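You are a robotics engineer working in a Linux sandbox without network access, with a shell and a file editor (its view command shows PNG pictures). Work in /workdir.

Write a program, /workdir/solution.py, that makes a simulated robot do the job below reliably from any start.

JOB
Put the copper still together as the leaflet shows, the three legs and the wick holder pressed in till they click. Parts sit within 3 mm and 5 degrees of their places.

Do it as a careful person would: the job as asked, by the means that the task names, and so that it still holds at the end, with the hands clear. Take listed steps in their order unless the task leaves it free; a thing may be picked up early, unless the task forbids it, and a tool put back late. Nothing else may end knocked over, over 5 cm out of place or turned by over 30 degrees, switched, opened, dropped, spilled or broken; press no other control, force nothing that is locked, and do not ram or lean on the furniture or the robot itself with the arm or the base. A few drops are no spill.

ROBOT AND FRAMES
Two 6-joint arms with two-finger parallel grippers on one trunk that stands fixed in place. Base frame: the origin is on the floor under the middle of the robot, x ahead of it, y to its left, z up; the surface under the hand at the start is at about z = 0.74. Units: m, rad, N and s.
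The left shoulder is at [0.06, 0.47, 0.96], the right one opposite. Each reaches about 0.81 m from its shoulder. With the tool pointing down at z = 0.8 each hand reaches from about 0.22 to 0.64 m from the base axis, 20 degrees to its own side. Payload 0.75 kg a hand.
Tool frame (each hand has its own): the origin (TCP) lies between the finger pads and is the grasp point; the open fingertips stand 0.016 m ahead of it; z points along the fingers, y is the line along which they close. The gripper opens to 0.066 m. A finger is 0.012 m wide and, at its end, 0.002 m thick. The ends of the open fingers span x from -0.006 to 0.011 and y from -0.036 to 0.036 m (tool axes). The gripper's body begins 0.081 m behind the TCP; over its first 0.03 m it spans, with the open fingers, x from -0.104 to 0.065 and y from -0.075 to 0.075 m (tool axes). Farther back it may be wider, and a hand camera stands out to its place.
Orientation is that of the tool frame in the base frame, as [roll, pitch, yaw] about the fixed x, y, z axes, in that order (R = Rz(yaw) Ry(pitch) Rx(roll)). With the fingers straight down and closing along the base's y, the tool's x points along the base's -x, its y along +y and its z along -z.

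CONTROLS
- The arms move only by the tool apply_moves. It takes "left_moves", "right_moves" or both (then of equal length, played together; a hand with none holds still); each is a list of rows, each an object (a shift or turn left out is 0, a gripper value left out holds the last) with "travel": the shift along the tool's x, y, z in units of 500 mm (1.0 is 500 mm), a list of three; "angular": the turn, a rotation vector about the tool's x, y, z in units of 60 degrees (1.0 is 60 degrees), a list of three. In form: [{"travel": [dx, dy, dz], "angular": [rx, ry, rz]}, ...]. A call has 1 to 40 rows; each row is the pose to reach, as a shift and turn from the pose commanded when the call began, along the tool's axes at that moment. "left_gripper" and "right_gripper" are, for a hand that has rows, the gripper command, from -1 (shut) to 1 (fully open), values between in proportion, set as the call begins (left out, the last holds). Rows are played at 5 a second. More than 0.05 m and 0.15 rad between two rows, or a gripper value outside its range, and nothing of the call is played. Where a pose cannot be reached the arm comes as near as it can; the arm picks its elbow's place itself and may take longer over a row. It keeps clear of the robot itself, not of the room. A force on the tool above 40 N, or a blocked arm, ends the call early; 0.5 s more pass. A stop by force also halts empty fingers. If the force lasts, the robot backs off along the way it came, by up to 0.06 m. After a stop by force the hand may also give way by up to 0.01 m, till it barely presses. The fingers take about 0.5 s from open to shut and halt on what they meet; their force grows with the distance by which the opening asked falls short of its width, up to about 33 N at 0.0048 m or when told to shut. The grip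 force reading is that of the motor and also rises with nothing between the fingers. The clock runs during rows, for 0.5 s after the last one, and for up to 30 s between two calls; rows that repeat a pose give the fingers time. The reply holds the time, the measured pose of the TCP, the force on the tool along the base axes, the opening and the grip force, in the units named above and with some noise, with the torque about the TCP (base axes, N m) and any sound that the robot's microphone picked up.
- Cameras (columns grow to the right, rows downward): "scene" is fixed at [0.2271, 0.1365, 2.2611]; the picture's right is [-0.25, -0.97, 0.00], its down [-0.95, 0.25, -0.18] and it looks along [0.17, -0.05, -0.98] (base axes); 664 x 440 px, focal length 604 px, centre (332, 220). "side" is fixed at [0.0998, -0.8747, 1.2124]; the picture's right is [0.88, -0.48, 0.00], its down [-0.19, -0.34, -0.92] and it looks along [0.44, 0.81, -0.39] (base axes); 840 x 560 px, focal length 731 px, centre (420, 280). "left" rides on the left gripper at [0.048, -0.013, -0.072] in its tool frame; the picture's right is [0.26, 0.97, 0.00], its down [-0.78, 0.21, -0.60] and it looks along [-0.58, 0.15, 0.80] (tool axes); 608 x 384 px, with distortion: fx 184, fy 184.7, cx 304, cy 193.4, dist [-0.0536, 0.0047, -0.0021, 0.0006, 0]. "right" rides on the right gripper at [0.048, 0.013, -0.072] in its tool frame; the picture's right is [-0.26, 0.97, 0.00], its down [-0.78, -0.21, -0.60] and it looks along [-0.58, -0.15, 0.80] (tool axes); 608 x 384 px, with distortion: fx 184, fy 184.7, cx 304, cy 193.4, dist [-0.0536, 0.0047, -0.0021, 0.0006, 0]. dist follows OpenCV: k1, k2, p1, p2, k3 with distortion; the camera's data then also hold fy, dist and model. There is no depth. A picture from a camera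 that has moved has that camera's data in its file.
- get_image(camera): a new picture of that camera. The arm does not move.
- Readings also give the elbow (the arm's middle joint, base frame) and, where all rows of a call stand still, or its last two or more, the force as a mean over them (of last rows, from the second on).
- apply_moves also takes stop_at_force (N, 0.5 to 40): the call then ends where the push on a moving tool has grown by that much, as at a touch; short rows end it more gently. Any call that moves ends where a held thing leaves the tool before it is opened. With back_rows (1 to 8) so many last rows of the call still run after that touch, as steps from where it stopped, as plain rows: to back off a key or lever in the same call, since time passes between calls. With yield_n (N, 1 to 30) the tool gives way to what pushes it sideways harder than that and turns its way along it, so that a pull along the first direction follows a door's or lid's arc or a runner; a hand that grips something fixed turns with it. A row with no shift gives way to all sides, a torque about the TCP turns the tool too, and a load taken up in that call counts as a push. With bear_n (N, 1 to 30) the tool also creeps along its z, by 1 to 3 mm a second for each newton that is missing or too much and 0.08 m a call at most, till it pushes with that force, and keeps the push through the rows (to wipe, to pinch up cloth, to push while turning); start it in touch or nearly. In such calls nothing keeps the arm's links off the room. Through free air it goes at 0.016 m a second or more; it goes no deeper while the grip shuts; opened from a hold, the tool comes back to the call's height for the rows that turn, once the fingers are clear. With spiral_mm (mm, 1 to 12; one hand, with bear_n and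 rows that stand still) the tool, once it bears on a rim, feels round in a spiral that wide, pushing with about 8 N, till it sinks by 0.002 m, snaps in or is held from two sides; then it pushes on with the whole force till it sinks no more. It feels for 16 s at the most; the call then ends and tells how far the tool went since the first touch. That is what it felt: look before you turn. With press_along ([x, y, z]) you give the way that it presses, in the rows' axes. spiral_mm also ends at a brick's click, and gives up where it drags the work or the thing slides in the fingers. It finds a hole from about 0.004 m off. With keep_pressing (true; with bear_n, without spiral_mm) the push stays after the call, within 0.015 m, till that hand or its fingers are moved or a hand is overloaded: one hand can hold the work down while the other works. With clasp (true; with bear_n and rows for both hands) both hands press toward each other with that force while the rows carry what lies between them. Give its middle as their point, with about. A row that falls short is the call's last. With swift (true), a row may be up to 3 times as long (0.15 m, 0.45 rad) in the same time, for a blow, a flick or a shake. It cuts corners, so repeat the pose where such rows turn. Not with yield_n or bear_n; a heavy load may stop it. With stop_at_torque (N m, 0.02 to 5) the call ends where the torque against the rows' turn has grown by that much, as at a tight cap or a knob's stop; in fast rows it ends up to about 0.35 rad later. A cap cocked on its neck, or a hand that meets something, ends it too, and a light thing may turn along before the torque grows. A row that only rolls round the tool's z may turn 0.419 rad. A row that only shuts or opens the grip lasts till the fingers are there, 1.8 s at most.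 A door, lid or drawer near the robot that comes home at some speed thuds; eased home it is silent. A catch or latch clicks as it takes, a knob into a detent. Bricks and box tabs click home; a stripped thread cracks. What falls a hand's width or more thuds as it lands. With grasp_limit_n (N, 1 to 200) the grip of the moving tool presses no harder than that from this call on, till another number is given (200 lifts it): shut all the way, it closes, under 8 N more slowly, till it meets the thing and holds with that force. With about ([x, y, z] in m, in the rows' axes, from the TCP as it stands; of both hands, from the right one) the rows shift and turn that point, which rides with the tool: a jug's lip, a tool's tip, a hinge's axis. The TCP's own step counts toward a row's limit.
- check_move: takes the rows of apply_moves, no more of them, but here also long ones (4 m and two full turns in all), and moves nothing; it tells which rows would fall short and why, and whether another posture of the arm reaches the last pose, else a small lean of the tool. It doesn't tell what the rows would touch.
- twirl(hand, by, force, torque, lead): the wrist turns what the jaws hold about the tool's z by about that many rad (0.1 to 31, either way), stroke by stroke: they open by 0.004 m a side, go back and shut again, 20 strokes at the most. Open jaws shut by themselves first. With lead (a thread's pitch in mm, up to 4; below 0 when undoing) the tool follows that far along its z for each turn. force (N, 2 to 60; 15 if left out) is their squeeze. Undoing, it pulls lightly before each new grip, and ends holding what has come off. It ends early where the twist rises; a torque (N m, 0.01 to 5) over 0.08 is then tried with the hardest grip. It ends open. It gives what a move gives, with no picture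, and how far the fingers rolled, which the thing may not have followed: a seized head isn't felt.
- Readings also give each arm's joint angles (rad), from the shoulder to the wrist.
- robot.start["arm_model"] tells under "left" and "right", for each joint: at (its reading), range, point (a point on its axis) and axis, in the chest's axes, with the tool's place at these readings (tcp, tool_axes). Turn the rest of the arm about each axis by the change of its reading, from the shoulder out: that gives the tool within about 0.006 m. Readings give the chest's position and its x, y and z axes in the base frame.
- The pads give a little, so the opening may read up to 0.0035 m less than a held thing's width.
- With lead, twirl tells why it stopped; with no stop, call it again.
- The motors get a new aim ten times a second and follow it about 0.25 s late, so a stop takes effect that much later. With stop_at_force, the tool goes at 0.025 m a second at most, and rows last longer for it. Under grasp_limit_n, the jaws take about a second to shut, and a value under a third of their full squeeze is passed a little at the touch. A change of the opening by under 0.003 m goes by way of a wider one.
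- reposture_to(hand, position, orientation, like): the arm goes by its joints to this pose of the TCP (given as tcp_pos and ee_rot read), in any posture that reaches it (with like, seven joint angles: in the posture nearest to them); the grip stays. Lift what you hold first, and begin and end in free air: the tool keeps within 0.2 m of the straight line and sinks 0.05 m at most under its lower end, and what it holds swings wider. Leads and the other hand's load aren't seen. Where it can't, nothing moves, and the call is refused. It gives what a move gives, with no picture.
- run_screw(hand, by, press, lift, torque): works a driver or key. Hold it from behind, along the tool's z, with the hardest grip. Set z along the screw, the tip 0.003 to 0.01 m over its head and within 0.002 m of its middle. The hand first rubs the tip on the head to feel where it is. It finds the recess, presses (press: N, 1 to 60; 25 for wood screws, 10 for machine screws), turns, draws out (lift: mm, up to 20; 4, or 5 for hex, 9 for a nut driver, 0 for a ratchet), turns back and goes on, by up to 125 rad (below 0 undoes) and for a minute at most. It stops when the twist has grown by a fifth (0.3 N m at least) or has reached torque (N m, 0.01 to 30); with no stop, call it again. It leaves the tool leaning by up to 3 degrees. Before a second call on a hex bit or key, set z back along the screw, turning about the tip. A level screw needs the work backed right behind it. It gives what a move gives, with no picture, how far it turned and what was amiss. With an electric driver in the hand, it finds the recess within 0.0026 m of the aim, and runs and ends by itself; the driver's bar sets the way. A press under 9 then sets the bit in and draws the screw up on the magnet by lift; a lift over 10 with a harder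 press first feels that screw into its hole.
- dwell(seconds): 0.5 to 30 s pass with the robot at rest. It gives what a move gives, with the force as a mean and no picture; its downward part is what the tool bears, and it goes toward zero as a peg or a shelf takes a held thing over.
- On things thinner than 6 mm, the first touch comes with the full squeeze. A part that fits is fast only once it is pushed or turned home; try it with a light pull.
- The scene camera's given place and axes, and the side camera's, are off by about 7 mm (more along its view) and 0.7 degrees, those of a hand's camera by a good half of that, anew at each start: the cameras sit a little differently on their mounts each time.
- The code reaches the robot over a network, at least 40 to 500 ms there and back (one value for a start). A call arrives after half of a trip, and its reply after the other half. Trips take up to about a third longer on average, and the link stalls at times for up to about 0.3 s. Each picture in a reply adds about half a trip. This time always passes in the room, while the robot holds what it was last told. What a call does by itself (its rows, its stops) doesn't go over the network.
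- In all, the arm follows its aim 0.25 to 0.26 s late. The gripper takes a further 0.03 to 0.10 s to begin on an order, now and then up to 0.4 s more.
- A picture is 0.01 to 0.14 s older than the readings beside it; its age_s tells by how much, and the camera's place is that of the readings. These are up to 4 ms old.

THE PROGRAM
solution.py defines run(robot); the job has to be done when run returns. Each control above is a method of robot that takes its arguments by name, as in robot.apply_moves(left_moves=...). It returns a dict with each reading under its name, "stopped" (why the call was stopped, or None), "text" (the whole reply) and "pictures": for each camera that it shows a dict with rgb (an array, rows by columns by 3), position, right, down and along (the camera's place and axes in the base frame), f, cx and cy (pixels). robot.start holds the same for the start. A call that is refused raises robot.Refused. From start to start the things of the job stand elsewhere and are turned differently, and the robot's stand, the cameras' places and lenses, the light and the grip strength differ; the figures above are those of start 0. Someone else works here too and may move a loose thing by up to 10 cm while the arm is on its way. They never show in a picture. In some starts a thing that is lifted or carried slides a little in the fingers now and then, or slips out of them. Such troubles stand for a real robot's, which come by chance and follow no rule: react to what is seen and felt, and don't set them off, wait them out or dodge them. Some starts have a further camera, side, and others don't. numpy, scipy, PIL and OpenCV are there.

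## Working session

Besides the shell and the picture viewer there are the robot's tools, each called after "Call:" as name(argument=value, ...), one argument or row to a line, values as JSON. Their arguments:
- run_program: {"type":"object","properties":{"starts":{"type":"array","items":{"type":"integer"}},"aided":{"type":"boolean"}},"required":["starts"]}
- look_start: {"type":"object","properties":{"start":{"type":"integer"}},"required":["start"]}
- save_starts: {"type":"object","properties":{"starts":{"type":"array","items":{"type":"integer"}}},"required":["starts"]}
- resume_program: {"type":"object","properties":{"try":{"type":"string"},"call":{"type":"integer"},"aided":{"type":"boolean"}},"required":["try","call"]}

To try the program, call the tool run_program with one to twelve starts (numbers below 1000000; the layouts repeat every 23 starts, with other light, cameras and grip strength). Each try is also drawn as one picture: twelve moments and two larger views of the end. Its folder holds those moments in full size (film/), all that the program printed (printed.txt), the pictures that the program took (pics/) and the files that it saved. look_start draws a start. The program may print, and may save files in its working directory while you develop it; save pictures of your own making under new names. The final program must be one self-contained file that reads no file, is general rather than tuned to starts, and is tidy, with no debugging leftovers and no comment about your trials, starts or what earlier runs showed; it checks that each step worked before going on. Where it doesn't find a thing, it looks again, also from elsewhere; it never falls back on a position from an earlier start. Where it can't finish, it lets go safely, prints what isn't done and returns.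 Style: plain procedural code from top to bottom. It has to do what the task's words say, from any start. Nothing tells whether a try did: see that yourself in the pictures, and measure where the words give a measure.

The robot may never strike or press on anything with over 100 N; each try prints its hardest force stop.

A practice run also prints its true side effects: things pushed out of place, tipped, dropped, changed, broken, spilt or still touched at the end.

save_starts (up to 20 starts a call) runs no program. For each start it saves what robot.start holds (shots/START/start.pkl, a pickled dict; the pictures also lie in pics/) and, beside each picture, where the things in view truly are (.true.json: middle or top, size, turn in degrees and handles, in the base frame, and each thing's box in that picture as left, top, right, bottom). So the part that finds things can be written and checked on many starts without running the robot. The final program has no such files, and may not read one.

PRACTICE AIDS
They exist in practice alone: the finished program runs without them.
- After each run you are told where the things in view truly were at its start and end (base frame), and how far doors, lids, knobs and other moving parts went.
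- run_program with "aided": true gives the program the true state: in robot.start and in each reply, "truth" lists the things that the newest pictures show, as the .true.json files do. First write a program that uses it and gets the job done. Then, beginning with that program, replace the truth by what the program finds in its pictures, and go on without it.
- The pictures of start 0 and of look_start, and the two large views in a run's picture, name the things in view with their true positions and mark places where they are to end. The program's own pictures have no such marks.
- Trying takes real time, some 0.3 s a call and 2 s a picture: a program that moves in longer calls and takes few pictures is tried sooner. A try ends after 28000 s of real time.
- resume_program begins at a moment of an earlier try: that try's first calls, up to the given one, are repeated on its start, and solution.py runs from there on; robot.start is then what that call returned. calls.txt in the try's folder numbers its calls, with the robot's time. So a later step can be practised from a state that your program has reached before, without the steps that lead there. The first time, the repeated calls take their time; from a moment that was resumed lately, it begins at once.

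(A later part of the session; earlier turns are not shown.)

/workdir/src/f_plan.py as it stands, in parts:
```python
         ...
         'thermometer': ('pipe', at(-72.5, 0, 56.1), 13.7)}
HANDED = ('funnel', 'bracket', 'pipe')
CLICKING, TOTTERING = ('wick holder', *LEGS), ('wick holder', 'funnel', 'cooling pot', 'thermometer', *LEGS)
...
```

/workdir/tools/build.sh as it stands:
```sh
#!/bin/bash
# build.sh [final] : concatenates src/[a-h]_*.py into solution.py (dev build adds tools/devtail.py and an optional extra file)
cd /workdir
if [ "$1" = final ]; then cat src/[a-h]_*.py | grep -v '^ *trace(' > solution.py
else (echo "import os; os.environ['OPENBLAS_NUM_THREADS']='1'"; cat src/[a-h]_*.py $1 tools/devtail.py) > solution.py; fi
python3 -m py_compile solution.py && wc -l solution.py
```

```bash
cd /workdir; cat src/h_job.py; cat tools/devtail.py; cat /tmp/p3a.txt
```

```text
# ---------------------------------------------------------------- taking a part

def pick(robot, name, plan):
    """Takes a part as planned, from where it rests or from the other hand, and lifts it."""
    hand, G, width = plan['hand'], plan['grip'], plan['width']
    giver = PARENT[name] in HANDS and PARENT[name]

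    def above(rise):
        T = squared(world(name)) @ G
        T[:3, 3] = apply(world(name), apply(G, PINCH)) - T[:3, :3] @ PINCH + rise * way_out(T)
        return T

    def miss():
        return twist_of(frame(-PINCH) @ inv(world(hand)) @ above(0) @ frame(PINCH))

    over, down = reach(hand, above(0.05)), reach(hand, above(0))
    opening = opening_at(hand, down, name, width)
    grip(robot, hand, opening)
    if not (go(robot, hand, over) if giver else travel(robot, hand, over, down)) or name not in POSE:
        return False
    if PARENT[name] == 'base':
        hand_over(name, None)
    doubt(name, 1, 1.5)
    match = look(robot, [hand], [name], 3).get(name, 0)
    trace('pick', name, match, miss() * 1000)
    if match < 0.3:
        MISSES[name] = 2
        return False
    down = reach(hand, above(0))
    if not allowed(down, 0.012) or clearance(heights([name]), hand, down[None], hand_skin(opening))[0] < -0.001:
        return False
    glide(robot, hand, above(0.024))
    for attempt in range(4):
        match = look(robot, [hand], [name]).get(name, 0)
        if name not in POSE:
            return False
        trace('pick', name, match, miss() * 1000)
        if attempt == 3 or np.all(np.abs(miss()[:3]) < [1.3 * MM, 1.3 * MM, 1.6 * MM]):
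            break
        glide(robot, hand, above(0))
    in_hand = frame(PINCH) @ screw(miss() * [1, 0, 1, 0, 1, 0]) @ frame(-PINCH) @ inv(G)
    reply = grip(robot, hand, 0)
    trace('shut', OPENING[hand] * 1000, reply[hand + '_grip_force'])
    if abs(OPENING[hand] - width + 0.0012) > 0.004:
        grip(robot, hand, opening)
        withdraw(robot, hand)
        if name in POSE:
            doubt(name, 2, 4)
        return False
    enter(name, in_hand, 1, 2, hand)
    CLICKED.discard(name)
    if giver:
        grip(robot, giver, openings(OPENING[giver])[0])
        withdraw(robot, giver)
        go(robot, giver, HOME[giver])
    else:
        withdraw(robot, hand)
    if held(hand):
        match = look(robot, [hand], [name], 3).get(name, 0)
        trace('lifted', OPENING[hand] * 1000, match, twist_of(frame(-PINCH) @ POSE[name] @ inv(in_hand) @ frame(PINCH)) * 1000)
    return held(hand) == name


# ---------------------------------------------------------------- putting it down

def watch(robot, name, feet, postures):
    """Brings the free hand where it sees a part's feet from the side while the other works there in some postures."""
    hand, point = PARENT[name], feet.mean(0)
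    free = other(hand)
    q, eyes, merit = lookouts(free, point, (0.13, 0.16, 0.2, 0.25, 0.32), (45, 58, 70), heights((), hand, [JOINTS[hand], *postures]))
    if len(q):
        bodies = [(SOLIDS[thing], world(thing)) for thing in things() if thing not in (name, STEPS[name][0])]
        bodies += arm_bodies(hand, {hand: postures[0]}, OPENING[hand]).values()
        own = world(hand + ' eye', {hand: postures[0]})[:3, 3]
        merit += 5 * visible(bodies, np.resize(feet, (6, 3)) + 0.012 * np.array([Z, 2 * Z, X + Z, Z - X, Y + Z, Z - Y]), eyes)
        merit += 2 * np.sin(angle(eyes - point, own - point)) - 14 * np.linalg.norm(eyes - feet[:, None], axis=2).max(0)
    return any(go(robot, free, q[k]) for k in np.argsort(-merit)[:3])


def offset(name, goal, up=0):
    """How far a part's feet, or points up from them, are beside and above their places at a goal, and how far it leans."""
    goal = nearest_turn(name, goal)
    gap = apply(world(name), FEET[name] + up) - apply(goal, FEET[name] + up)
    return np.linalg.norm(gap[:, :2], axis=1).max(), gap[:, 2].max(), angle(world(name)[:3, 2], goal[:3, 2])


def nearest_turn(name, goal):
    """The goal, turned about its axis as the part is, as far as that makes no difference."""
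    if name in ROUND:
        return frame(goal[:3, 3], swing(world(name)[:3, 2], goal[:3, 2]) @ world(name)[:3, :3])
    return max(goal @ likenesses(name), key=lambda T: T[:3, 0] @ world(name)[:3, 0])


def bring(robot, hand, name, goal, height, **options):
    """Takes the held part to that height above a goal."""
    if not held(hand):
        return dict(stopped='nothing held', text='')
    return glide(robot, hand, frame(Z * height) @ nearest_turn(name, goal) @ inv(POSE[name]), **options)


def lower(robot, hand, name, goal):
    """Lowers the held part in steps until it is down at the goal or two steps in a row fall short."""
    stalls = 0
    while held(hand) and name not in CLICKED and stalls < 2 and (height := offset(name, goal)[1]) > 0.0005:
        step = min(height + 0.002, 0.011 if 0.015 < height < STEPS[name][2] * MM - 0.003 else 0.007)
        reply = bring(robot, hand, name, goal, height - step, step=0.004, touching=True)
        trace('down', name in POSE and twist_of(inv(nearest_turn(name, goal)) @ world(name)) * 1000, (AIM[hand] - JOINTS[hand]) * 1000, reply.get(hand + '_wrist_force'))
        stalls = stalls + 1 if held(hand) and height - offset(name, goal)[1] < 0.3 * step else 0


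def carry(robot, hand, name, goal, depth):
    """Takes the held part to hover over a goal, with the free hand watching if it is to go in somewhere.
    Gives the cameras to look with, or nothing if it failed."""
    turns = likenesses(name)
    if name in ROUND and goal[2, 2] < 0.99:
        turns = about(2, np.arange(72) * 5 * DEG)
    T = goal @ turns @ inv(POSE[name])
    merit = grip_merits(hand, T, OPENING[hand], heights(), depth + 0.022)
    if not np.isfinite(merit.max()):
        trace('no room to place')
        return []
    rises = depth + 0.022, depth + 0.004, 0, 0.055
    postures = reach(hand, np.array([frame(Z * rise) @ T[merit.argmax()] for rise in rises]))
    postures = postures[allowed(postures)]
    if not travel(robot, hand, *postures) or not held(hand):
        return []
    return [hand] + [other(hand)] * (depth > 0 and watch(robot, name, apply(goal, FEET[name]) + Z * depth, postures[1:]))


def let_go(robot, hand, name, parent):
    """Eases off, opens the fingers and draws back."""
    follow(robot, hand, [JOINTS[hand]], touching=True)
    if held(hand):
        hand_over(name, parent)
        doubt(name, 1, 2)
    grip(robot, hand, opening_at(hand, JOINTS[hand], name, OPENING[hand] + 0.0012))
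    withdraw(robot, hand, 0.045)


def put_by(robot, hand, name, pose):
    """Sets the held part down on a free spot."""
    if carry(robot, hand, name, pose, 0):
        doubt(name, 1, 3)
        for height in (0.012, 0.007, 0.005):
            look(robot, [hand], [name], 3)
            bring(robot, hand, name, pose, height)
        lower(robot, hand, name, frame(-Z * 0.002) @ pose)
        let_go(robot, hand, name, None)
        if name in POSE and look(robot, [hand], [name], 4).get(name, 0) < 0.36:
            MISSES[name] = 2


def gauge(robot, cameras, name, tries=1):
    """Looks at a part and its seat. Gives its offset from there, endless if either is lost."""
    support = STEPS[name][0]
    if name in POSE:
        doubt(name, 0.4, 1)
        doubt('base', (0.3, 0.3, 0), (0, 0, 0.1))
        if support != 'base':
            doubt(support, (0.3, 0.3, 0), 0.2)
        match = look(robot, cameras, dict.fromkeys(['base', support, name]), tries)
        trace('check', *[round(match.get(n, -1), 2) for n in (name, support, 'base')], twist_of(inv(nearest_turn(name, seat(name))) @ world(name)) * 1000)
    lost = name not in POSE or any(MISSES.get(thing, 0) > 1 for thing in ('base', support, name))
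    return (np.inf,) * 3 if lost else offset(name, seat(name))


def fit_in(robot, hand, name):
    """Puts the held part on its seat and lets go; it stays in the hand if it won't go in."""
    depth = STEPS[name][2] * MM
    cameras = carry(robot, hand, name, seat(name), depth)
    if not cameras:
        return
    doubt(name, 1, 3)
    beside, height, _ = gauge(robot, cameras, name, 4)
    for attempt in range(6):
        for near in np.array([1.1, 1.2, 1.5, 1.8]) * MM:
            if beside == np.inf or beside < near and height < depth + 0.013 or height < depth - 0.003:
                break
            bring(robot, hand, name, seat(name), max(depth + 0.005, height - 0.012))
            beside, height, _ = gauge(robot, cameras, name)
        if beside == np.inf:
            break
        lower(robot, hand, name, frame(level(attempt * 2.4) * MM * (attempt > 1)) @ seat(name))
        beside, height, _ = gauge(robot, cameras, name)
        for force in (6, 10, 14, 18) if name in CLICKING else (5,):
            if beside < 0.002 and name not in CLICKED and (height > 0.0015 or name in CLICKING):
                reply = push(robot, hand, world(name)[:3, 3], force)
                trace('push', force, reply[hand + '_wrist_force'], (AIM[hand] - JOINTS[hand]) * 1000)
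                beside, height, _ = gauge(robot, cameras, name)
        if name in CLICKED or height < (0.0015 if attempt < 2 else 0.003 if attempt < 4 else depth - 0.004):
            let_go(robot, hand, name, 'base')
            if name in CLICKED and name in POSE:
                enter(name, inv(world('base')) @ nearest_turn(name, seat(name)), 0.5, 1, 'base')
            beside, height, lean = gauge(robot, cameras, name, 4)
            trace('PLACED', name, beside * 1000, height * 1000, lean / DEG, name in POSE and twist_of(inv(world('base')) @ world(name))[:3] * 1000, name in POSE and twist_of(inv(world(STEPS[name][0])) @ world(name))[:3] * 1000)
            return
        if beside < np.inf:
            bring(robot, hand, name, seat(name), height + 0.002 if height < depth - 0.005 else depth + 0.004)
            beside, height, _ = gauge(robot, cameras, name)
    if held(hand):
        withdraw(robot, hand, max(0.01, depth + 0.02 - offset(name, seat(name))[1]))


# ---------------------------------------------------------------- the job

def seated(name):
    """Whether a part sits as the leaflet shows. One whose click wasn't heard must be right down after the hardest push."""
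    if name not in POSE or PARENT[name] in HANDS or MISSES.get(name, 0) > 1:
        return False
    beside, height, lean = offset(name, seat(name), MIDDLE[name] * (name in ROUND))
    return beside < 0.0035 and height < (0.0013 if name in CLICKING and name not in CLICKED else 0.003) and lean < 5 * DEG


def set_down(robot, hand, steady=True):
    """Puts by whatever a hand still holds."""
    name = held(hand)
    for pose in resting_poses(name, heights(), steady=steady) if name else ():
        if held(hand):
            put_by(robot, hand, name, pose)


def advance(robot, name):
    """One move toward seating a part: clearing the way, putting it by or holding it out for a better grip, or seating it."""
    plan = plan_carry(name)
    if plan is None and PARENT[name] in HANDS:
        fit_in(robot, PARENT[name], name)
    elif plan is None:
        for blocker in in_the_way(name):
            if plan is None and (plan := plan_carry(blocker, [centre(name), seat(name)[:3, 3]])):
                name = blocker
    if plan and pick(robot, name, plan):
        if plan['halfway'] is None:
            fit_in(robot, plan['hand'], name)
        elif not plan.get('held_out'):
            put_by(robot, plan['hand'], name, plan['halfway'])
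        elif carry(robot, plan['hand'], name, frame(-0.022 * Z) @ plan['halfway'], 0):
            return
    for hand in HANDS:
        set_down(robot, hand)
    if plan and name not in POSE:
        withdraw(robot, plan['hand'])
    review(robot)


def inspect(robot):
    """Looks the whole still over from several sides."""
    for name in DONE:
        doubt(name, 0.7, 1)
    for hand, top, middle in (('left', 'onion head', 'burner'), ('right', 'coil', 'bottle')):
        for name in (middle, top):
            if name in POSE and look_at(robot, hand, centre(name), (0.2, 0.25, 0.3), (50, 60, 70)):
                look(robot, [hand], tries=3)
        travel(robot, hand, HOME[hand])
    review(robot)
    for name in STEPS:
        trace('FINAL', name, name in DONE and np.array(offset(name, seat(name))) * [1000, 1000, 57.3], MISSES.get(name), USUAL.get(name))


def assemble(robot):
    """Works through the steps in their order, with a limited number of moves for each."""
    moves = dict.fromkeys(STEPS, 0)
    while 'base' in POSE and (name := next((name for name in STEPS if name not in DONE), None)) and moves[name] < 10:
        moves[name] += 1
        if seated(name):
            hand_over(name, 'base')
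            DONE.add(name)
            if len(DONE) == len(STEPS):
                inspect(robot)
        elif name in POSE:
            trace('STEP', name)
            advance(robot, name)
        elif not find(robot, name):
            moves[name] += 5


def run(robot):
    begin(robot)
    survey(robot)
    assemble(robot)
    finish(robot)


def finish(robot):
    """Leaves the hands empty and clear, and tells what isn't done."""
    for hand in HANDS:
        set_down(robot, hand, steady=False)
        travel(robot, hand, HOME[hand])
    if left := [name for name in STEPS if name not in DONE]:
        print('Not in place:', ', '.join(left))


# ---- DEV
import ctypes, pickle, time, os, sys, traceback
_c = ctypes.CDLL(None); _c.mallopt(-3, 1 << 25); _c.mallopt(-1, 1 << 26)
cv2.setNumThreads(1)
np.set_printoptions(precision=1, suppress=True, linewidth=200)
DEV = dict(n=0, pic=0, t0=time.time(), clock=0, truth=None)
def trace(*a):
    with open('trace.txt', 'a') as f: print(f"[{DEV['n']} p{DEV['pic']} {DEV['clock']:.0f}s]", *[round(x, 2) if isinstance(x, float) else x for x in a], file=f)
def dump(*item):
    with open('log.pkl', 'ab') as f: pickle.dump(item, f)
def state():
    return dict(POSE=dict(POSE), PARENT=dict(PARENT), SLOT=dict(SLOT), COV=COV[:6 * len(SLOT), :6 * len(SLOT)].copy(), JOINTS=dict(JOINTS), OPENING=dict(OPENING), AIM=dict(AIM), MISSES=dict(MISSES), BIAS=dict(BIAS), USUAL=dict(USUAL), READ=dict(READ), CLICKED=set(CLICKED), DONE=set(DONE))
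class Spy:
    def __init__(s, r): s.r = r; s.start = r.start; s.Refused = r.Refused
    def __getattr__(s, k):
        def f(**a):
            g = getattr(s.r, k)(**a); DEV['n'] += 1; DEV['clock'] = g.get('clock', DEV['clock']); DEV['truth'] = g.get('truth') or DEV['truth']
            if k == 'get_image' and 'heard' in g['text']: trace('REPLY pic', [l for l in g['text'].split('\n') if 'heard' in l])
            if k != 'get_image':
                dump('call', DEV['n'], k, a, {x: y for x, y in g.items() if x != 'pictures'})
                extra = [l for l in g['text'].split('\n') if not l.startswith(('left_', 'right_', 'clock', 'chest', 'left joints', 'right joints', 'stops so far'))]
                if extra or g['stopped']: trace('REPLY', extra)
            return g
        return f
_snap, _accept, _follow, _run, _advance = snap, accept, follow, run, advance
def advance(robot, name):
    dump('step', DEV['n'], name, state(), DEV['pic'], DEV['clock']); return _advance(robot, name)
def resumed(robot):
    if robot.start.get('clock', 0) < 1: return False
    st, n = pickle.load(open('/workdir/resume.pkl', 'rb')); DEV['n'] = n
    for k, v in st.items():
        if k == 'COV': COV[:len(v), :len(v)] = v
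        else: globals()[k].update(v)
    note(robot.start); return True
def snap(robot, camera):
    v = _snap(robot, camera); DEV['pic'] += 1; v['id'] = DEV['pic']
    cv2.imwrite(f"v{v['id']:03d}.png", v['rgb'][..., ::-1], [cv2.IMWRITE_PNG_COMPRESSION, 1])
    dump('view', DEV['n'], {k: x for k, x in v.items() if k != 'rgb'}, state(), DEV['truth']); return v
def accept(result, *a, **k):
    r = _accept(result, *a, **k); dump('fit', DEV['n'], DEV['pic'], dict(POSE), dict(PARENT), r['match'], r['count']); return r
def follow(robot, hand, postures, *a, **k):
    q0, a0 = JOINTS[hand], AIM[hand] - JOINTS[hand]; r = _follow(robot, hand, postures, *a, **k)
    dump('follow', DEV['n'], hand, q0, a0, np.array(postures), JOINTS[hand], a, k); return r
def run(robot):
    try: (assemble(Spy(robot)), finish(Spy(robot))) if resumed(robot) else _run(Spy(robot))
    except BaseException: print(traceback.format_exc()[-900:])
    dump('end', DEV['n'], state())
    import resource; print(f"calls {DEV['n']} pics {DEV['pic']} cpu {time.process_time():.0f} wall {time.time() - DEV['t0']:.0f} mem {resource.getrusage(0).ru_maxrss >> 10}")
wick holder 51 ['ok', 'ok', 'ok'] 12s
wick holder 90 ['ok', 'ok', 'ok'] 19s
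wick holder 130 ['51>ok', '130>90>ok', 'sec0>thi0>51>ok'] 47s
grid 128 ['128>128>128>128>128>128>FAIL', '128>128>128>128>128>128>FAIL', '128>128>128>128>128>128>FAIL'] 40s
```

```bash
cd /workdir; pkill -f p3.py; cat tools/p3.py; sed -i "s/HANDED = ('funnel', 'bracket', 'pipe')/HANDED = ('grid', 'funnel', 'bracket', 'pipe')/" src/f_plan.py; tools/build.sh; export OPENBLAS_NUM_THREADS=1; (timeout 280 python3 tools/p3.py 3 grid > /tmp/p3a.txt 2>&1 &) ; timeout 280 python3 tools/p3.py 3 bracket column; cat /tmp/p3a.txt
```

```text
# p3.py N parts... : planner play-through from made-up drops
from core import *
import core
core.trace=lambda *a:None
RUNS=['020_start69','020_start75','020_start80','020_start84','019_start53','019_start66','020_start56','020_start70']
cache='/tmp/steps.pkl'
if os.path.exists(cache): ST=pickle.load(open(cache,'rb'))
else:
    ST={}
    for r in RUNS:
        for l in readlog(r)['L']:
            if l[0]=='step': ST.setdefault((r,l[2]),l[3])
    pickle.dump(ST,open(cache,'wb'))
def dropped(name,tilt,rng):
    c=centre(name);maps=heights([name])
    for _ in range(300):
        spot=c[:2]+rng.normal(size=2)*0.04
        if np.linalg.norm(spot-[0.06,0.47*np.sign(spot[1])])>0.66 or spot[0]<0.27: continue
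        pose=frame([*spot,ground(spot)+rest_height(name,tilt)])@about(2,rng.uniform(0,6.28))@about(0,tilt)@frame(-MIDDLE[name]);P=apply(pose,SKIN[name])
        if np.all(P[:,2]>maps[cells(P)][:,0]-0.001): return pose
def play(name):
    log=[]
    for k in range(6):
        mover=name;plan=plan_carry(name)
        if plan is None:
            for b in in_the_way(name):
                if plan is None and (plan:=plan_carry(b,[centre(name),seat(name)[:3,3]])): mover=b
        if plan is None: return log+['FAIL']
        if plan['halfway'] is None: return log+['ok']
        if plan.get('held_out'): return log+['hand','ok']
        POSE[mover]=plan['halfway'];log.append(('' if mover==name else mover[:3])+f"{angle(plan['halfway'][:3,2],Z)/DEG:.0f}")
    return log+['FAIL']
if __name__=='__main__':
  N=int(sys.argv[1])
  for name in [n for n in PARTS if n not in LEGS[1:] and (len(sys.argv)<3 or any(n.startswith(a) for a in sys.argv[2:]))]:
    for tilt in other_rests(name)+([np.pi] if name=='ring' else []):
        rng=np.random.default_rng(3);out=[];t0=time.time()
        for k in range(N):
            restore(ST[RUNS[k%len(RUNS)],name]);pose=dropped(name,tilt,rng)
            if pose is not None: POSE[name]=pose;out.append('>'.join(play(name)))
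        print(name,round(tilt/DEG),out,f'{(time.time()-t0)/N:.0f}s',flush=True)
2073 solution.py
column 90 ['ok', 'ok', 'ok'] 3s
column 180 ['90>ok', '90>ok', '90>ok'] 8s
bracket 164 ['hand>ok', 'hand>ok', 'hand>ok'] 2s
```

```bash
sleep 100; cat /tmp/p3a.txt; pkill -f p3.py
```

```text
grid 128 ['128>hand>ok', '128>hand>ok', 'hand>ok'] 22s
grid 180 ['128>128>hand>ok', '128>hand>ok', 'hand>ok'] 27s
```

Call:
run_program(
  starts=[85,86,87,88,89,90,91,100],
  aided=true,
)

```text
start 85: the program ran to its end; ended at 1191 s after 710 calls; force stops 0; side effects: none; picture: runs/021_start85/film.png
truly, at the start (base frame, m): still base middle [0.568, 0.015, 0.827], turned -92.0 degrees; spirit burner middle [0.782, 0.31, 0.759], turned -76.0 degrees; pot ring middle [0.425, 0.362, 0.759], turned -90.0 degrees; copper pot middle [0.485, 0.226, 0.783], turned 116.0 degrees; herb grid middle [0.399, 0.122, 0.753], turned 179.0 degrees; herb column middle [0.36, 0.022, 0.763], turned -106.0 degrees; onion head middle [0.618, -0.481, 0.766], turned 121.0 degrees; catch bottle middle [0.397, -0.426, 0.778], turned -91.0 degrees; porcelain funnel middle [0.325, -0.282, 0.758], turned 83.0 degrees; cooler bracket middle [0.419, -0.201, 0.763], turned 168.0 degrees; cooling pot middle [0.497, -0.471, 0.779], turned -110.0 degrees; cooling coil middle [0.52, -0.187, 0.792], turned -35.0 degrees; swan neck pipe middle [0.635, -0.3, 0.787], turned -89.0 degrees; thermometer middle [0.676, 0.165, 0.751], turned 85.0 degrees; wick holder middle [0.649, 0.458, 0.754], turned -138.0 degrees; stand leg middle [0.64, 0.395, 0.793], turned -90.0 degrees
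truly, at the end (base frame, m): still base middle [0.567, 0.015, 0.827], turned -92.0 degrees; spirit burner middle [0.566, 0.079, 0.777], turned -49.0 degrees; pot ring middle [0.565, 0.081, 0.833], turned 148.0 degrees; copper pot middle [0.564, 0.081, 0.862], turned 104.0 degrees; herb grid middle [0.564, 0.082, 0.894], turned -154.0 degrees; herb column middle [0.565, 0.082, 0.91], turned -87.0 degrees; onion head middle [0.565, 0.082, 0.95], turned 91.0 degrees; catch bottle middle [0.56, -0.065, 0.788], turned -28.0 degrees; porcelain funnel middle [0.561, -0.064, 0.822], turned 131.0 degrees; cooler bracket middle [0.574, -0.065, 0.896], turned -92.0 degrees; cooling pot middle [0.562, -0.065, 0.884], turned -43.0 degrees; cooling coil middle [0.561, -0.064, 0.903], turned -17.0 degrees; swan neck pipe middle [0.563, 0.009, 0.973], turned -92.0 degrees; thermometer middle [0.565, 0.081, 1.007], turned 93.0 degrees; wick holder middle [0.566, 0.079, 0.803], turned -111.0 degrees; stand leg middle [0.542, 0.043, 0.796], turned -122.0 degrees
calls 710 pics 302 cpu 345 wall 1744 mem 408

start 86: the program ran to its end; ended at 1244 s after 618 calls; force stops 0; side effects: none; picture: runs/021_start86/film.png
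truly, at the start (base frame, m): still base middle [0.407, 0.17, 0.827], turned -43.0 degrees; spirit burner middle [0.528, 0.592, 0.764], turned 74.0 degrees; pot ring middle [0.375, 0.512, 0.759], turned -90.0 degrees; copper pot middle [0.37, 0.383, 0.783], turned -90.0 degrees; herb grid middle [0.532, 0.487, 0.761], turned 157.0 degrees; herb column middle [0.49, 0.375, 0.771], turned -90.0 degrees; onion head middle [0.427, -0.205, 0.774], turned -173.0 degrees; catch bottle middle [0.598, -0.288, 0.778], turned 18.0 degrees; porcelain funnel middle [0.492, -0.301, 0.766], turned 122.0 degrees; cooler bracket middle [0.346, -0.08, 0.764], turned 3.0 degrees; cooling pot middle [0.301, -0.278, 0.787], turned -85.0 degrees; cooling coil middle [0.531, -0.031, 0.788], turned -36.0 degrees; swan neck pipe middle [0.579, -0.173, 0.787], turned -83.0 degrees; thermometer middle [0.667, 0.56, 0.751], turned -25.0 degrees; wick holder middle [0.621, 0.403, 0.762], turned 141.0 degrees; stand leg middle [0.59, 0.545, 0.793], turned -90.0 degrees
truly, at the end (base frame, m): still base middle [0.407, 0.171, 0.827], turned -43.0 degrees; spirit burner middle [0.357, 0.212, 0.777], turned -9.0 degrees; pot ring middle [0.358, 0.212, 0.833], turned -163.0 degrees; copper pot middle [0.359, 0.213, 0.862], turned -113.0 degrees; herb grid middle [0.358, 0.214, 0.894], turned 63.0 degrees; herb column middle [0.359, 0.213, 0.91], turned -122.0 degrees; onion head middle [0.359, 0.213, 0.95], turned -56.0 degrees; catch bottle middle [0.463, 0.113, 0.788], turned -15.0 degrees; porcelain funnel middle [0.463, 0.114, 0.822], turned 70.0 degrees; cooler bracket middle [0.472, 0.122, 0.896], turned -43.0 degrees; cooling pot middle [0.463, 0.113, 0.884], turned 41.0 degrees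; cooling coil middle [0.462, 0.113, 0.903], turned -40.0 degrees; swan neck pipe middle [0.41, 0.163, 0.973], turned -45.0 degrees; thermometer middle [0.358, 0.214, 1.007], turned -79.0 degrees; wick holder middle [0.357, 0.212, 0.803], turned 107.0 degrees; stand leg middle [0.37, 0.17, 0.796], turned -153.0 degrees
calls 618 pics 265 cpu 314 wall 1734 mem 367

start 87: the program ran to its end; ended at 1382 s after 737 calls; force stops 10, the hardest at 40 N; side effects: none; picture: runs/021_start87/film.png
truly, at the start (base frame, m): still base middle [0.582, 0.093, 0.827], turned -89.0 degrees; spirit burner middle [0.435, 0.237, 0.759], turned 16.0 degrees; pot ring middle [0.425, 0.462, 0.759], turned -90.0 degrees; copper pot middle [0.554, 0.446, 0.783], turned 33.0 degrees; herb grid middle [0.447, 0.122, 0.753], turned 178.0 degrees; herb column middle [0.765, 0.389, 0.763], turned 12.0 degrees; onion head middle [0.426, 0.02, 0.766], turned 118.0 degrees; catch bottle middle [0.402, -0.221, 0.778], turned 119.0 degrees; porcelain funnel middle [0.492, -0.314, 0.766], turned -9.0 degrees; cooler bracket middle [0.373, -0.14, 0.763], turned -89.0 degrees; cooling pot middle [0.705, -0.162, 0.779], turned -3.0 degrees; cooling coil middle [0.53, -0.216, 0.792], turned 64.0 degrees; swan neck pipe middle [0.645, -0.205, 0.787], turned -90.0 degrees; thermometer middle [0.383, 0.111, 0.751], turned 84.0 degrees; wick holder middle [0.331, 0.328, 0.754], turned -66.0 degrees; stand leg middle [0.64, 0.495, 0.793], turned -90.0 degrees
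truly, at the end (base frame, m): still base middle [0.583, 0.093, 0.827], turned -89.0 degrees; spirit burner middle [0.578, 0.158, 0.777], turned 47.0 degrees; pot ring middle [0.578, 0.158, 0.833], turned -89.0 degrees; copper pot middle [0.578, 0.158, 0.862], turned 4.0 degrees; herb grid middle [0.579, 0.158, 0.894], turned 168.0 degrees; herb column middle [0.578, 0.158, 0.91], turned -7.0 degrees; onion head middle [0.578, 0.158, 0.95], turned 139.0 degrees; catch bottle middle [0.581, 0.013, 0.788], turned -157.0 degrees; porcelain funnel middle [0.582, 0.014, 0.822], turned -78.0 degrees; cooler bracket middle [0.594, 0.013, 0.896], turned -89.0 degrees; cooling pot middle [0.581, 0.013, 0.884], turned 32.0 degrees; cooling coil middle [0.58, 0.013, 0.903], turned 165.0 degrees; swan neck pipe middle [0.579, 0.085, 0.973], turned -89.0 degrees; thermometer middle [0.577, 0.157, 1.007], turned 136.0 degrees; wick holder middle [0.578, 0.158, 0.802], turned -114.0 degrees; stand leg middle [0.556, 0.119, 0.796], turned -129.0 degrees
calls 737 pics 304 cpu 373 wall 2005 mem 346

start 88: the program ran to its end; ended at 1345 s after 664 calls; force stops 0; side effects: none; picture: runs/021_start88/film.png
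truly, at the start (base frame, m): still base middle [0.534, 0.035, 0.827], turned -96.0 degrees; spirit burner middle [0.512, 0.477, 0.767], turned 43.0 degrees; pot ring middle [0.383, 0.43, 0.759], turned -93.0 degrees; copper pot middle [0.31, 0.302, 0.783], turned 164.0 degrees; herb grid middle [0.472, 0.277, 0.761], turned 44.0 degrees; herb column middle [0.395, 0.144, 0.763], turned -81.0 degrees; onion head middle [0.319, 0.052, 0.766], turned -65.0 degrees; catch bottle middle [0.659, -0.192, 0.77], turned 14.0 degrees; porcelain funnel middle [0.38, -0.297, 0.766], turned 153.0 degrees; cooler bracket middle [0.37, -0.071, 0.755], turned -57.0 degrees; cooling pot middle [0.508, -0.276, 0.787], turned -173.0 degrees; cooling coil middle [0.327, -0.396, 0.789], turned -41.0 degrees; swan neck pipe middle [0.595, -0.255, 0.787], turned -90.0 degrees; thermometer middle [0.573, 0.226, 0.752], turned -176.0 degrees; wick holder middle [0.676, 0.331, 0.754], turned 167.0 degrees; stand leg middle [0.599, 0.45, 0.793], turned -93.0 degrees
truly, at the end (base frame, m): still base middle [0.534, 0.035, 0.827], turned -96.0 degrees; spirit burner middle [0.537, 0.101, 0.777], turned 7.0 degrees; pot ring middle [0.538, 0.1, 0.833], turned 144.0 degrees; copper pot middle [0.538, 0.1, 0.862], turned 167.0 degrees; herb grid middle [0.539, 0.099, 0.894], turned 8.0 degrees; herb column middle [0.539, 0.1, 0.91], turned -68.0 degrees; onion head middle [0.539, 0.101, 0.95], turned -43.0 degrees; catch bottle middle [0.522, -0.044, 0.788], turned 27.0 degrees; porcelain funnel middle [0.521, -0.044, 0.822], turned 137.0 degrees; cooler bracket middle [0.536, -0.045, 0.896], turned -96.0 degrees; cooling pot middle [0.523, -0.043, 0.884], turned -168.0 degrees; cooling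 coil middle [0.522, -0.044, 0.903], turned 63.0 degrees; swan neck pipe middle [0.53, 0.029, 0.973], turned -97.0 degrees; thermometer middle [0.539, 0.101, 1.007], turned -166.0 degrees; wick holder middle [0.537, 0.101, 0.802], turned 71.0 degrees; stand leg middle [0.511, 0.065, 0.796], turned -136.0 degrees
calls 664 pics 289 cpu 335 wall 1919 mem 384

start 89: the program ran to its end; ended at 422 s after 137 calls; force stops 0; side effects: none; picture: runs/021_start89/film.png
truly, at the start (base frame, m): still base middle [0.521, 0.116, 0.827], turned -102.0 degrees; spirit burner middle [0.749, 0.398, 0.759], turned 121.0 degrees; pot ring middle [0.39, 0.482, 0.759], turned -91.0 degrees; copper pot middle [0.33, 0.084, 0.775], turned -22.0 degrees; herb grid middle [0.351, 0.2, 0.753], turned 41.0 degrees; herb column middle [0.508, 0.396, 0.771], turned -83.0 degrees; onion head middle [0.349, -0.278, 0.774], turned -99.0 degrees; catch bottle middle [0.312, -0.037, 0.77], turned 110.0 degrees; porcelain funnel middle [0.367, -0.205, 0.766], turned 109.0 degrees; cooler bracket middle [0.389, -0.12, 0.763], turned 88.0 degrees; cooling pot middle [0.5, -0.2, 0.787], turned 167.0 degrees; cooling coil middle [0.391, -0.425, 0.784], turned 135.0 degrees; swan neck pipe middle [0.601, -0.204, 0.787], turned -91.0 degrees; thermometer middle [0.38, 0.282, 0.755], turned 1.0 degrees; wick holder middle [0.473, 0.336, 0.762], turned -84.0 degrees; stand leg middle [0.606, 0.513, 0.793], turned -91.0 degrees
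truly, at the end (base frame, m): still base middle [0.521, 0.116, 0.827], turned -102.0 degrees; spirit burner middle [0.719, 0.342, 0.764], turned -165.0 degrees; pot ring middle [0.39, 0.482, 0.759], turned -91.0 degrees; copper pot middle [0.33, 0.084, 0.775], turned -22.0 degrees; herb grid middle [0.351, 0.2, 0.753], turned 41.0 degrees; herb column middle [0.508, 0.396, 0.771], turned -83.0 degrees; onion head middle [0.349, -0.278, 0.774], turned -99.0 degrees; catch bottle middle [0.312, -0.037, 0.77], turned 110.0 degrees; porcelain funnel middle [0.367, -0.205, 0.766], turned 109.0 degrees; cooler bracket middle [0.389, -0.12, 0.763], turned 88.0 degrees; cooling pot middle [0.5, -0.2, 0.787], turned 167.0 degrees; cooling coil middle [0.391, -0.425, 0.784], turned 135.0 degrees; swan neck pipe middle [0.601, -0.204, 0.787], turned -91.0 degrees; thermometer middle [0.38, 0.282, 0.755], turned 1.0 degrees; wick holder middle [0.473, 0.336, 0.762], turned -84.0 degrees; stand leg middle [0.606, 0.513, 0.793], turned -91.0 degrees
Not in place: burner, wick holder, first leg, second leg, third leg, ring, pot, grid, column, onion head, bottle, funnel, bracket, cooling pot, coil, pipe, thermometer
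calls 137 pics 56 cpu 163 wall 668 mem 358

start 90: the program ran to its end; ended at 1274 s after 645 calls; force stops 0; side effects: none; picture: runs/021_start90/film.png
truly, at the start (base frame, m): still base middle [0.399, 0.002, 0.827], turned -7.0 degrees; spirit burner middle [0.439, 0.259, 0.767], turned -138.0 degrees; pot ring middle [0.317, 0.312, 0.759], turned -91.0 degrees; copper pot middle [0.326, 0.186, 0.783], turned 82.0 degrees; herb grid middle [0.444, 0.163, 0.761], turned -52.0 degrees; herb column middle [0.701, 0.387, 0.763], turned -65.0 degrees; onion head middle [0.471, -0.296, 0.774], turned -68.0 degrees; catch bottle middle [0.281, -0.117, 0.77], turned -98.0 degrees; porcelain funnel middle [0.543, -0.132, 0.758], turned 147.0 degrees; cooler bracket middle [0.384, -0.491, 0.755], turned 116.0 degrees; cooling pot middle [0.354, -0.142, 0.779], turned 180.0 degrees; cooling coil middle [0.316, -0.311, 0.792], turned 99.0 degrees; swan neck pipe middle [0.541, -0.3, 0.787], turned -89.0 degrees; thermometer middle [0.594, 0.242, 0.751], turned 127.0 degrees; wick holder middle [0.346, 0.458, 0.754], turned 24.0 degrees; stand leg middle [0.532, 0.341, 0.793], turned -91.0 degrees
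truly, at the end (base frame, m): still base middle [0.399, 0.002, 0.827], turned -7.0 degrees; spirit burner middle [0.334, 0.006, 0.777], turned -164.0 degrees; pot ring middle [0.335, 0.006, 0.833], turned -127.0 degrees; copper pot middle [0.335, 0.006, 0.862], turned 71.0 degrees; herb grid middle [0.335, 0.006, 0.894], turned -49.0 degrees; herb column middle [0.335, 0.007, 0.91], turned -113.0 degrees; onion head middle [0.335, 0.006, 0.95], turned -21.0 degrees; catch bottle middle [0.479, -0.011, 0.788], turned -100.0 degrees; porcelain funnel middle [0.479, -0.012, 0.822], turned -180.0 degrees; cooler bracket middle [0.48, 0.002, 0.896], turned -7.0 degrees; cooling pot middle [0.479, -0.011, 0.884], turned 163.0 degrees; cooling coil middle [0.479, -0.011, 0.903], turned -17.0 degrees; swan neck pipe middle [0.407, -0.003, 0.973], turned -7.0 degrees; thermometer middle [0.336, 0.006, 1.007], turned 80.0 degrees; wick holder middle [0.334, 0.006, 0.802], turned -26.0 degrees; stand leg middle [0.369, -0.021, 0.796], turned -127.0 degrees
calls 645 pics 279 cpu 301 wall 1743 mem 366

start 91: the program ran to its end; ended at 1068 s after 646 calls; force stops 0; side effects: none; picture: runs/021_start91/film.png
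truly, at the start (base frame, m): still base middle [0.549, 0.046, 0.827], turned -91.0 degrees; spirit burner middle [0.548, 0.499, 0.763], turned -154.0 degrees; pot ring middle [0.425, 0.412, 0.759], turned -90.0 degrees; copper pot middle [0.553, 0.342, 0.783], turned -154.0 degrees; herb grid middle [0.733, 0.319, 0.753], turned -157.0 degrees; herb column middle [0.392, 0.117, 0.763], turned -66.0 degrees; onion head middle [0.423, -0.075, 0.766], turned -14.0 degrees; catch bottle middle [0.346, -0.036, 0.77], turned 153.0 degrees; porcelain funnel middle [0.376, -0.349, 0.766], turned -95.0 degrees; cooler bracket middle [0.366, -0.179, 0.763], turned -2.0 degrees; cooling pot middle [0.562, -0.148, 0.787], turned -6.0 degrees; cooling coil middle [0.623, -0.449, 0.784], turned -40.0 degrees; swan neck pipe middle [0.645, -0.255, 0.787], turned -90.0 degrees; thermometer middle [0.511, 0.219, 0.751], turned 51.0 degrees; wick holder middle [0.43, 0.304, 0.762], turned -136.0 degrees; stand leg middle [0.64, 0.445, 0.793], turned -90.0 degrees
truly, at the end (base frame, m): still base middle [0.55, 0.046, 0.827], turned -91.0 degrees; spirit burner middle [0.548, 0.111, 0.777], turned 126.0 degrees; pot ring middle [0.548, 0.111, 0.833], turned 148.0 degrees; copper pot middle [0.548, 0.111, 0.862], turned -178.0 degrees; herb grid middle [0.548, 0.111, 0.894], turned -151.0 degrees; herb column middle [0.548, 0.111, 0.91], turned -58.0 degrees; onion head middle [0.548, 0.111, 0.95], turned 3.0 degrees; catch bottle middle [0.544, -0.033, 0.788], turned 111.0 degrees; porcelain funnel middle [0.545, -0.034, 0.822], turned -117.0 degrees; cooler bracket middle [0.557, -0.034, 0.896], turned -91.0 degrees; cooling pot middle [0.544, -0.034, 0.884], turned -16.0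 degrees; cooling coil middle [0.544, -0.034, 0.903], turned -32.0 degrees; swan neck pipe middle [0.546, 0.039, 0.973], turned -92.0 degrees; thermometer middle [0.548, 0.111, 1.007], turned 29.0 degrees; wick holder middle [0.548, 0.111, 0.802], turned -148.0 degrees; stand leg middle [0.524, 0.074, 0.796], turned -131.0 degrees
calls 646 pics 273 cpu 291 wall 1558 mem 358

start 100: the program ran to its end; ended at 1120 s after 654 calls; force stops 0; side effects: none; picture: runs/021_start100/film.png
truly, at the start (base frame, m): still base middle [0.473, 0.013, 0.827], turned 22.0 degrees; spirit burner middle [0.492, 0.426, 0.767], turned -86.0 degrees; pot ring middle [0.375, 0.362, 0.759], turned -90.0 degrees; copper pot middle [0.341, 0.192, 0.783], turned -3.0 degrees; herb grid middle [0.524, 0.245, 0.761], turned -95.0 degrees; herb column middle [0.696, 0.278, 0.763], turned -18.0 degrees; onion head middle [0.506, -0.512, 0.766], turned 125.0 degrees; catch bottle middle [0.541, -0.212, 0.778], turned -16.0 degrees; porcelain funnel middle [0.555, -0.143, 0.758], turned -143.0 degrees; cooler bracket middle [0.296, -0.226, 0.761], turned 24.0 degrees; cooling pot middle [0.31, -0.37, 0.787], turned -118.0 degrees; cooling coil middle [0.418, -0.269, 0.792], turned 83.0 degrees; swan neck pipe middle [0.595, -0.305, 0.787], turned -90.0 degrees; thermometer middle [0.407, 0.445, 0.751], turned -88.0 degrees; wick holder middle [0.579, 0.449, 0.754], turned -142.0 degrees; stand leg middle [0.59, 0.395, 0.793], turned -90.0 degrees
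truly, at the end (base frame, m): still base middle [0.472, 0.013, 0.827], turned 22.0 degrees; spirit burner middle [0.414, -0.014, 0.777], turned -134.0 degrees; pot ring middle [0.414, -0.015, 0.833], turned 142.0 degrees; copper pot middle [0.415, -0.015, 0.862], turned -12.0 degrees; herb grid middle [0.416, -0.016, 0.894], turned -144.0 degrees; herb column middle [0.415, -0.015, 0.91], turned -48.0 degrees; onion head middle [0.416, -0.016, 0.95], turned -174.0 degrees; catch bottle middle [0.548, 0.039, 0.788], turned 101.0 degrees; porcelain funnel middle [0.547, 0.038, 0.822], turned -72.0 degrees; cooler bracket middle [0.543, 0.052, 0.896], turned 22.0 degrees; cooling pot middle [0.549, 0.041, 0.884], turned -158.0 degrees; cooling coil middle [0.549, 0.041, 0.903], turned 14.0 degrees; swan neck pipe middle [0.483, 0.012, 0.973], turned 23.0 degrees; thermometer middle [0.416, -0.016, 1.007], turned -65.0 degrees; wick holder middle [0.414, -0.014, 0.803], turned -102.0 degrees; stand leg middle [0.457, -0.021, 0.796], turned -108.0 degrees
calls 654 pics 289 cpu 304 wall 1665 mem 366
```

```bash
cd /workdir; cat runs/021_start89/trace.txt | cut -c1-220 | tail -60; echo; grep -n -B6 -A3 "REPLY.*stop" runs/021_start87/trace.txt | cut -c1-260 | head -120
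```

```text
[34 p16 94s] recognise second leg 61 0.54
[34 p16 94s] recognise third leg 70 0.55
[34 p16 94s] recognise bracket 113 0.68
[34 p16 94s] recognise coil 86 0.59
[34 p16 94s] recognise cooling pot 153 0.66
[34 p16 94s] recognise pot 95 0.61
[34 p16 94s] recognise column 98 0.56
[34 p16 94s] recognise onion head 58 0.71
[34 p16 94s] recognise bottle 77 0.59
[34 p16 94s] recognise burner 46 0.46
[34 p16 94s] recognise grid 52 0.62
[34 p16 94s] recognise funnel 43 0.67
[34 p16 94s] recognise thermometer 1 0.42
[34 p16 94s] recognise wick holder 39 0.52
[34 p16 94s] examine thermometer 13.05 [379.2 295.9 756.7] 15
[40 p19 140s] recognise thermometer 20 0.43
[40 p19 140s] STEP burner
[40 p19 140s] plan burner left -3.83 False
[47 p20 163s] wider burner 0.04 0.08 2.37
[47 p20 163s] pick burner 0.04 [ 19.5   1.6  34.5  -3.  -13.4   3.3]
[47 p20 163s] review burner 2
[49 p21 171s] wider burner 0.04 0.08 1.32
[51 p22 176s] wider burner 0.04 0.06 1.24
[54 p23 186s] examine burner 10.52 [735.9 452.1 738.8] 1
[60 p26 205s] recognise burner 23 0.46
[60 p26 205s] STEP burner
[60 p26 205s] plan burner left -3.61 False
[67 p27 219s] pick burner 0.52 [20.4  1.2 44.2  1.4 -5.3  1.9]
[69 p28 222s] pick burner 0.51 [ 8.9  0.2 24.2 -7.1  0.5 -4.4]
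[71 p29 225s] pick burner 0.53 [-0.9 -1.  -1.  -2.5 -0.3 -0.7]
[73 p29 230s] shut 46.6 32.8
[74 p29 233s] REPLY ['stopped in row 9 (left hand): the held thing left the tool; the commanded pose is now the measured one']
[77 p30 242s] examine burner 9.98 [736.2 452.4 739. ] 1
[83 p33 261s] recognise burner 22 0.45
[83 p33 261s] STEP burner
[83 p33 261s] plan burner left -3.7 False
[86 p34 269s] pick burner 0.52 [21.1  0.6 46.7 -1.2 -2.7  0.2]
[88 p35 272s] pick burner 0.49 [10.3  0.9 22.3 -3.1  1.7 -6. ]
[90 p36 275s] pick burner 0.5 [ 2.1 -1.1 -0.1  6.   4.1  6.4]
[92 p37 278s] pick burner 0.51 [-0.9  0.2 -2.4 -0.2 -0.6  2.2]
[94 p38 280s] pick burner 0.53 [-1.7  0.3 -0.6 -1.  -4.3  0.7]
[96 p38 284s] shut 46.2 33.1
[98 p39 287s] lifted 46.2 0.6 [ 0.   0.   0.2 -3.2 -6.5  1.5]
[99 p39 290s] REPLY ['stopped in row 8 (left hand): the held thing left the tool; the commanded pose is now the measured one']
[102 p40 299s] examine burner 2.47 [389.7 468.  783.7] 1
[108 p43 315s] recognise burner -13 0.3
[108 p43 315s] examine burner 2.0 [703.1 344.1 759.3] 1
[114 p46 337s] recognise burner 2 0.28
[129 p53 385s] examine burner 20.0 [704.5 330.9 767.1] 8
[135 p56 406s] recognise burner 29 0.54
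[135 p56 406s] STEP burner
[135 p56 406s] plan burner left -inf False
[135 p56 406s] STEP burner
[135 p56 406s] plan burner left -inf False
[135 p56 406s] STEP burner
[135 p56 406s] plan burner left -inf False
[135 p56 406s] STEP burner
[135 p56 406s] plan burner left -inf False
[135 p56 406s] STEP burner
[135 p56 406s] plan burner left -inf False

309-[531 p230 975s] plan cooling pot right -3.89 False
310-[534 p231 982s] pick cooling pot 0.63 [39.4 -1.1 34.3  5.3  0.6 -5.2]
311-[536 p232 985s] pick cooling pot 0.6 [18.3 -2.  16.1  9.1 -2.4 -2.1]
312-[538 p233 987s] pick cooling pot 0.63 [ 1.3 -0.8  0.2 -1.   1.   0.6]
313-[540 p233 990s] shut 57.6 30.1
314-[542 p234 993s] lifted 57.6 0.63 [-0.4  0.   0.1  5.1  4.8 -5.5]
315:[544 p234 1001s] REPLY ['stopped in row 5 (right hand): the force on the tool passed its limit at 40 N (the readings are from after the stop); the commanded pose is now the measured one']
316:[545 p234 1009s] REPLY ['stopped in row 6 (right hand): the arm was blocked; the commanded pose is now the measured one']
317:[546 p234 1016s] REPLY ['stopped in row 6 (right hand): the force on the tool passed its limit at 40 N (the readings are from after the stop); the commanded pose is now the measured one']
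318:[547 p234 1023s] REPLY ['stopped in row 6 (right hand): the force on the tool passed its limit at 40 N (the readings are from after the stop); the commanded pose is now the measured one']
319:[548 p234 1029s] REPLY ['stopped in row 6 (right hand): the force on the tool passed its limit at 40 N (the readings are from after the stop); the commanded pose is now the measured one']
320-[548 p234 1029s] no room to place
321-[548 p234 1029s] no room to place
322-[548 p234 1029s] no room to place
323-[548 p234 1029s] no room to place
324:[549 p234 1032s] REPLY ['stopped in row 6 (right hand): the arm was blocked; the commanded pose is now the measured one']
325:[550 p234 1035s] REPLY ['stopped in row 6 (right hand): the arm was blocked; the commanded pose is now the measured one']
326:[551 p234 1037s] REPLY ['stopped in row 4 (right hand): the force on the tool passed its limit at 40 N (the readings are from after the stop); the commanded pose is now the measured one']
327:[552 p234 1040s] REPLY ['stopped in row 5 (right hand): the arm was blocked; the commanded pose is now the measured one']
328:[553 p234 1043s] REPLY ['stopped in row 6 (right hand): the arm was blocked; the commanded pose is now the measured one']
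329-[553 p234 1043s] no room to place
330:[554 p234 1045s] REPLY ['stopped in row 6 (right hand): the arm was blocked; the commanded pose is now the measured one']
331-[554 p234 1045s] no room to place
332-[554 p234 1045s] no room to place
333-[554 p234 1045s] no room to place
334-[554 p234 1045s] no room to place
335-[554 p234 1045s] no room to place
336-[554 p234 1045s] no room to place
337-[554 p234 1045s] no room to place
338-[554 p234 1045s] no room to place
339-[554 p234 1045s] no room to place
340:[555 p234 1048s] REPLY ['stopped in row 5 (right hand): the force on the tool passed its limit at 40 N (the readings are from after the stop); the commanded pose is now the measured one']
341-[555 p234 1048s] no room to place
342:[556 p234 1051s] REPLY ['stopped in row 5 (right hand): the force on the tool passed its limit at 40 N (the readings are from after the stop); the commanded pose is now the measured one']
343:[557 p234 1054s] REPLY ['stopped in row 5 (right hand): the force on the tool passed its limit at 40 N (the readings are from after the stop); the commanded pose is now the measured one']
344:[558 p234 1060s] REPLY ['stopped in row 5 (right hand): the force on the tool passed its limit at 40 N (the readings are from after the stop); the commanded pose is now the measured one']
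345-[558 p234 1060s] no room to place
346-[558 p234 1060s] no room to place
347-[558 p234 1060s] no room to place
348-[558 p234 1060s] no room to place
349-[558 p234 1060s] no room to place
350-[558 p234 1060s] no room to place
351:[559 p234 1062s] REPLY ['stopped in row 5 (right hand): the force on the tool passed its limit at 40 N (the readings are from after the stop); the commanded pose is now the measured one']
352-[567 p237 1084s] down [-3.7 -2.3  0.1 -3.2  3.  -0. ] [ 1.5 22.1  7.8 -0.2 -5.3  4.6] [1.4, 2.6, 0.6]
353-[568 p237 1085s] down [-2.3 -1.2 -0.6 -4.   6.8 -0. ] [ -1.9  26.3   3.6   0.7 -12.1   8.5] [-4.3, -7.1, 4.9]
354-[569 p237 1086s] down [-2.  -1.3 -0.6 -4.   6.8 -0. ] [-1.8 26.9 -3.1 10.8 -6.1 -4.1] [-4.2, -7.7, 2.6]
```

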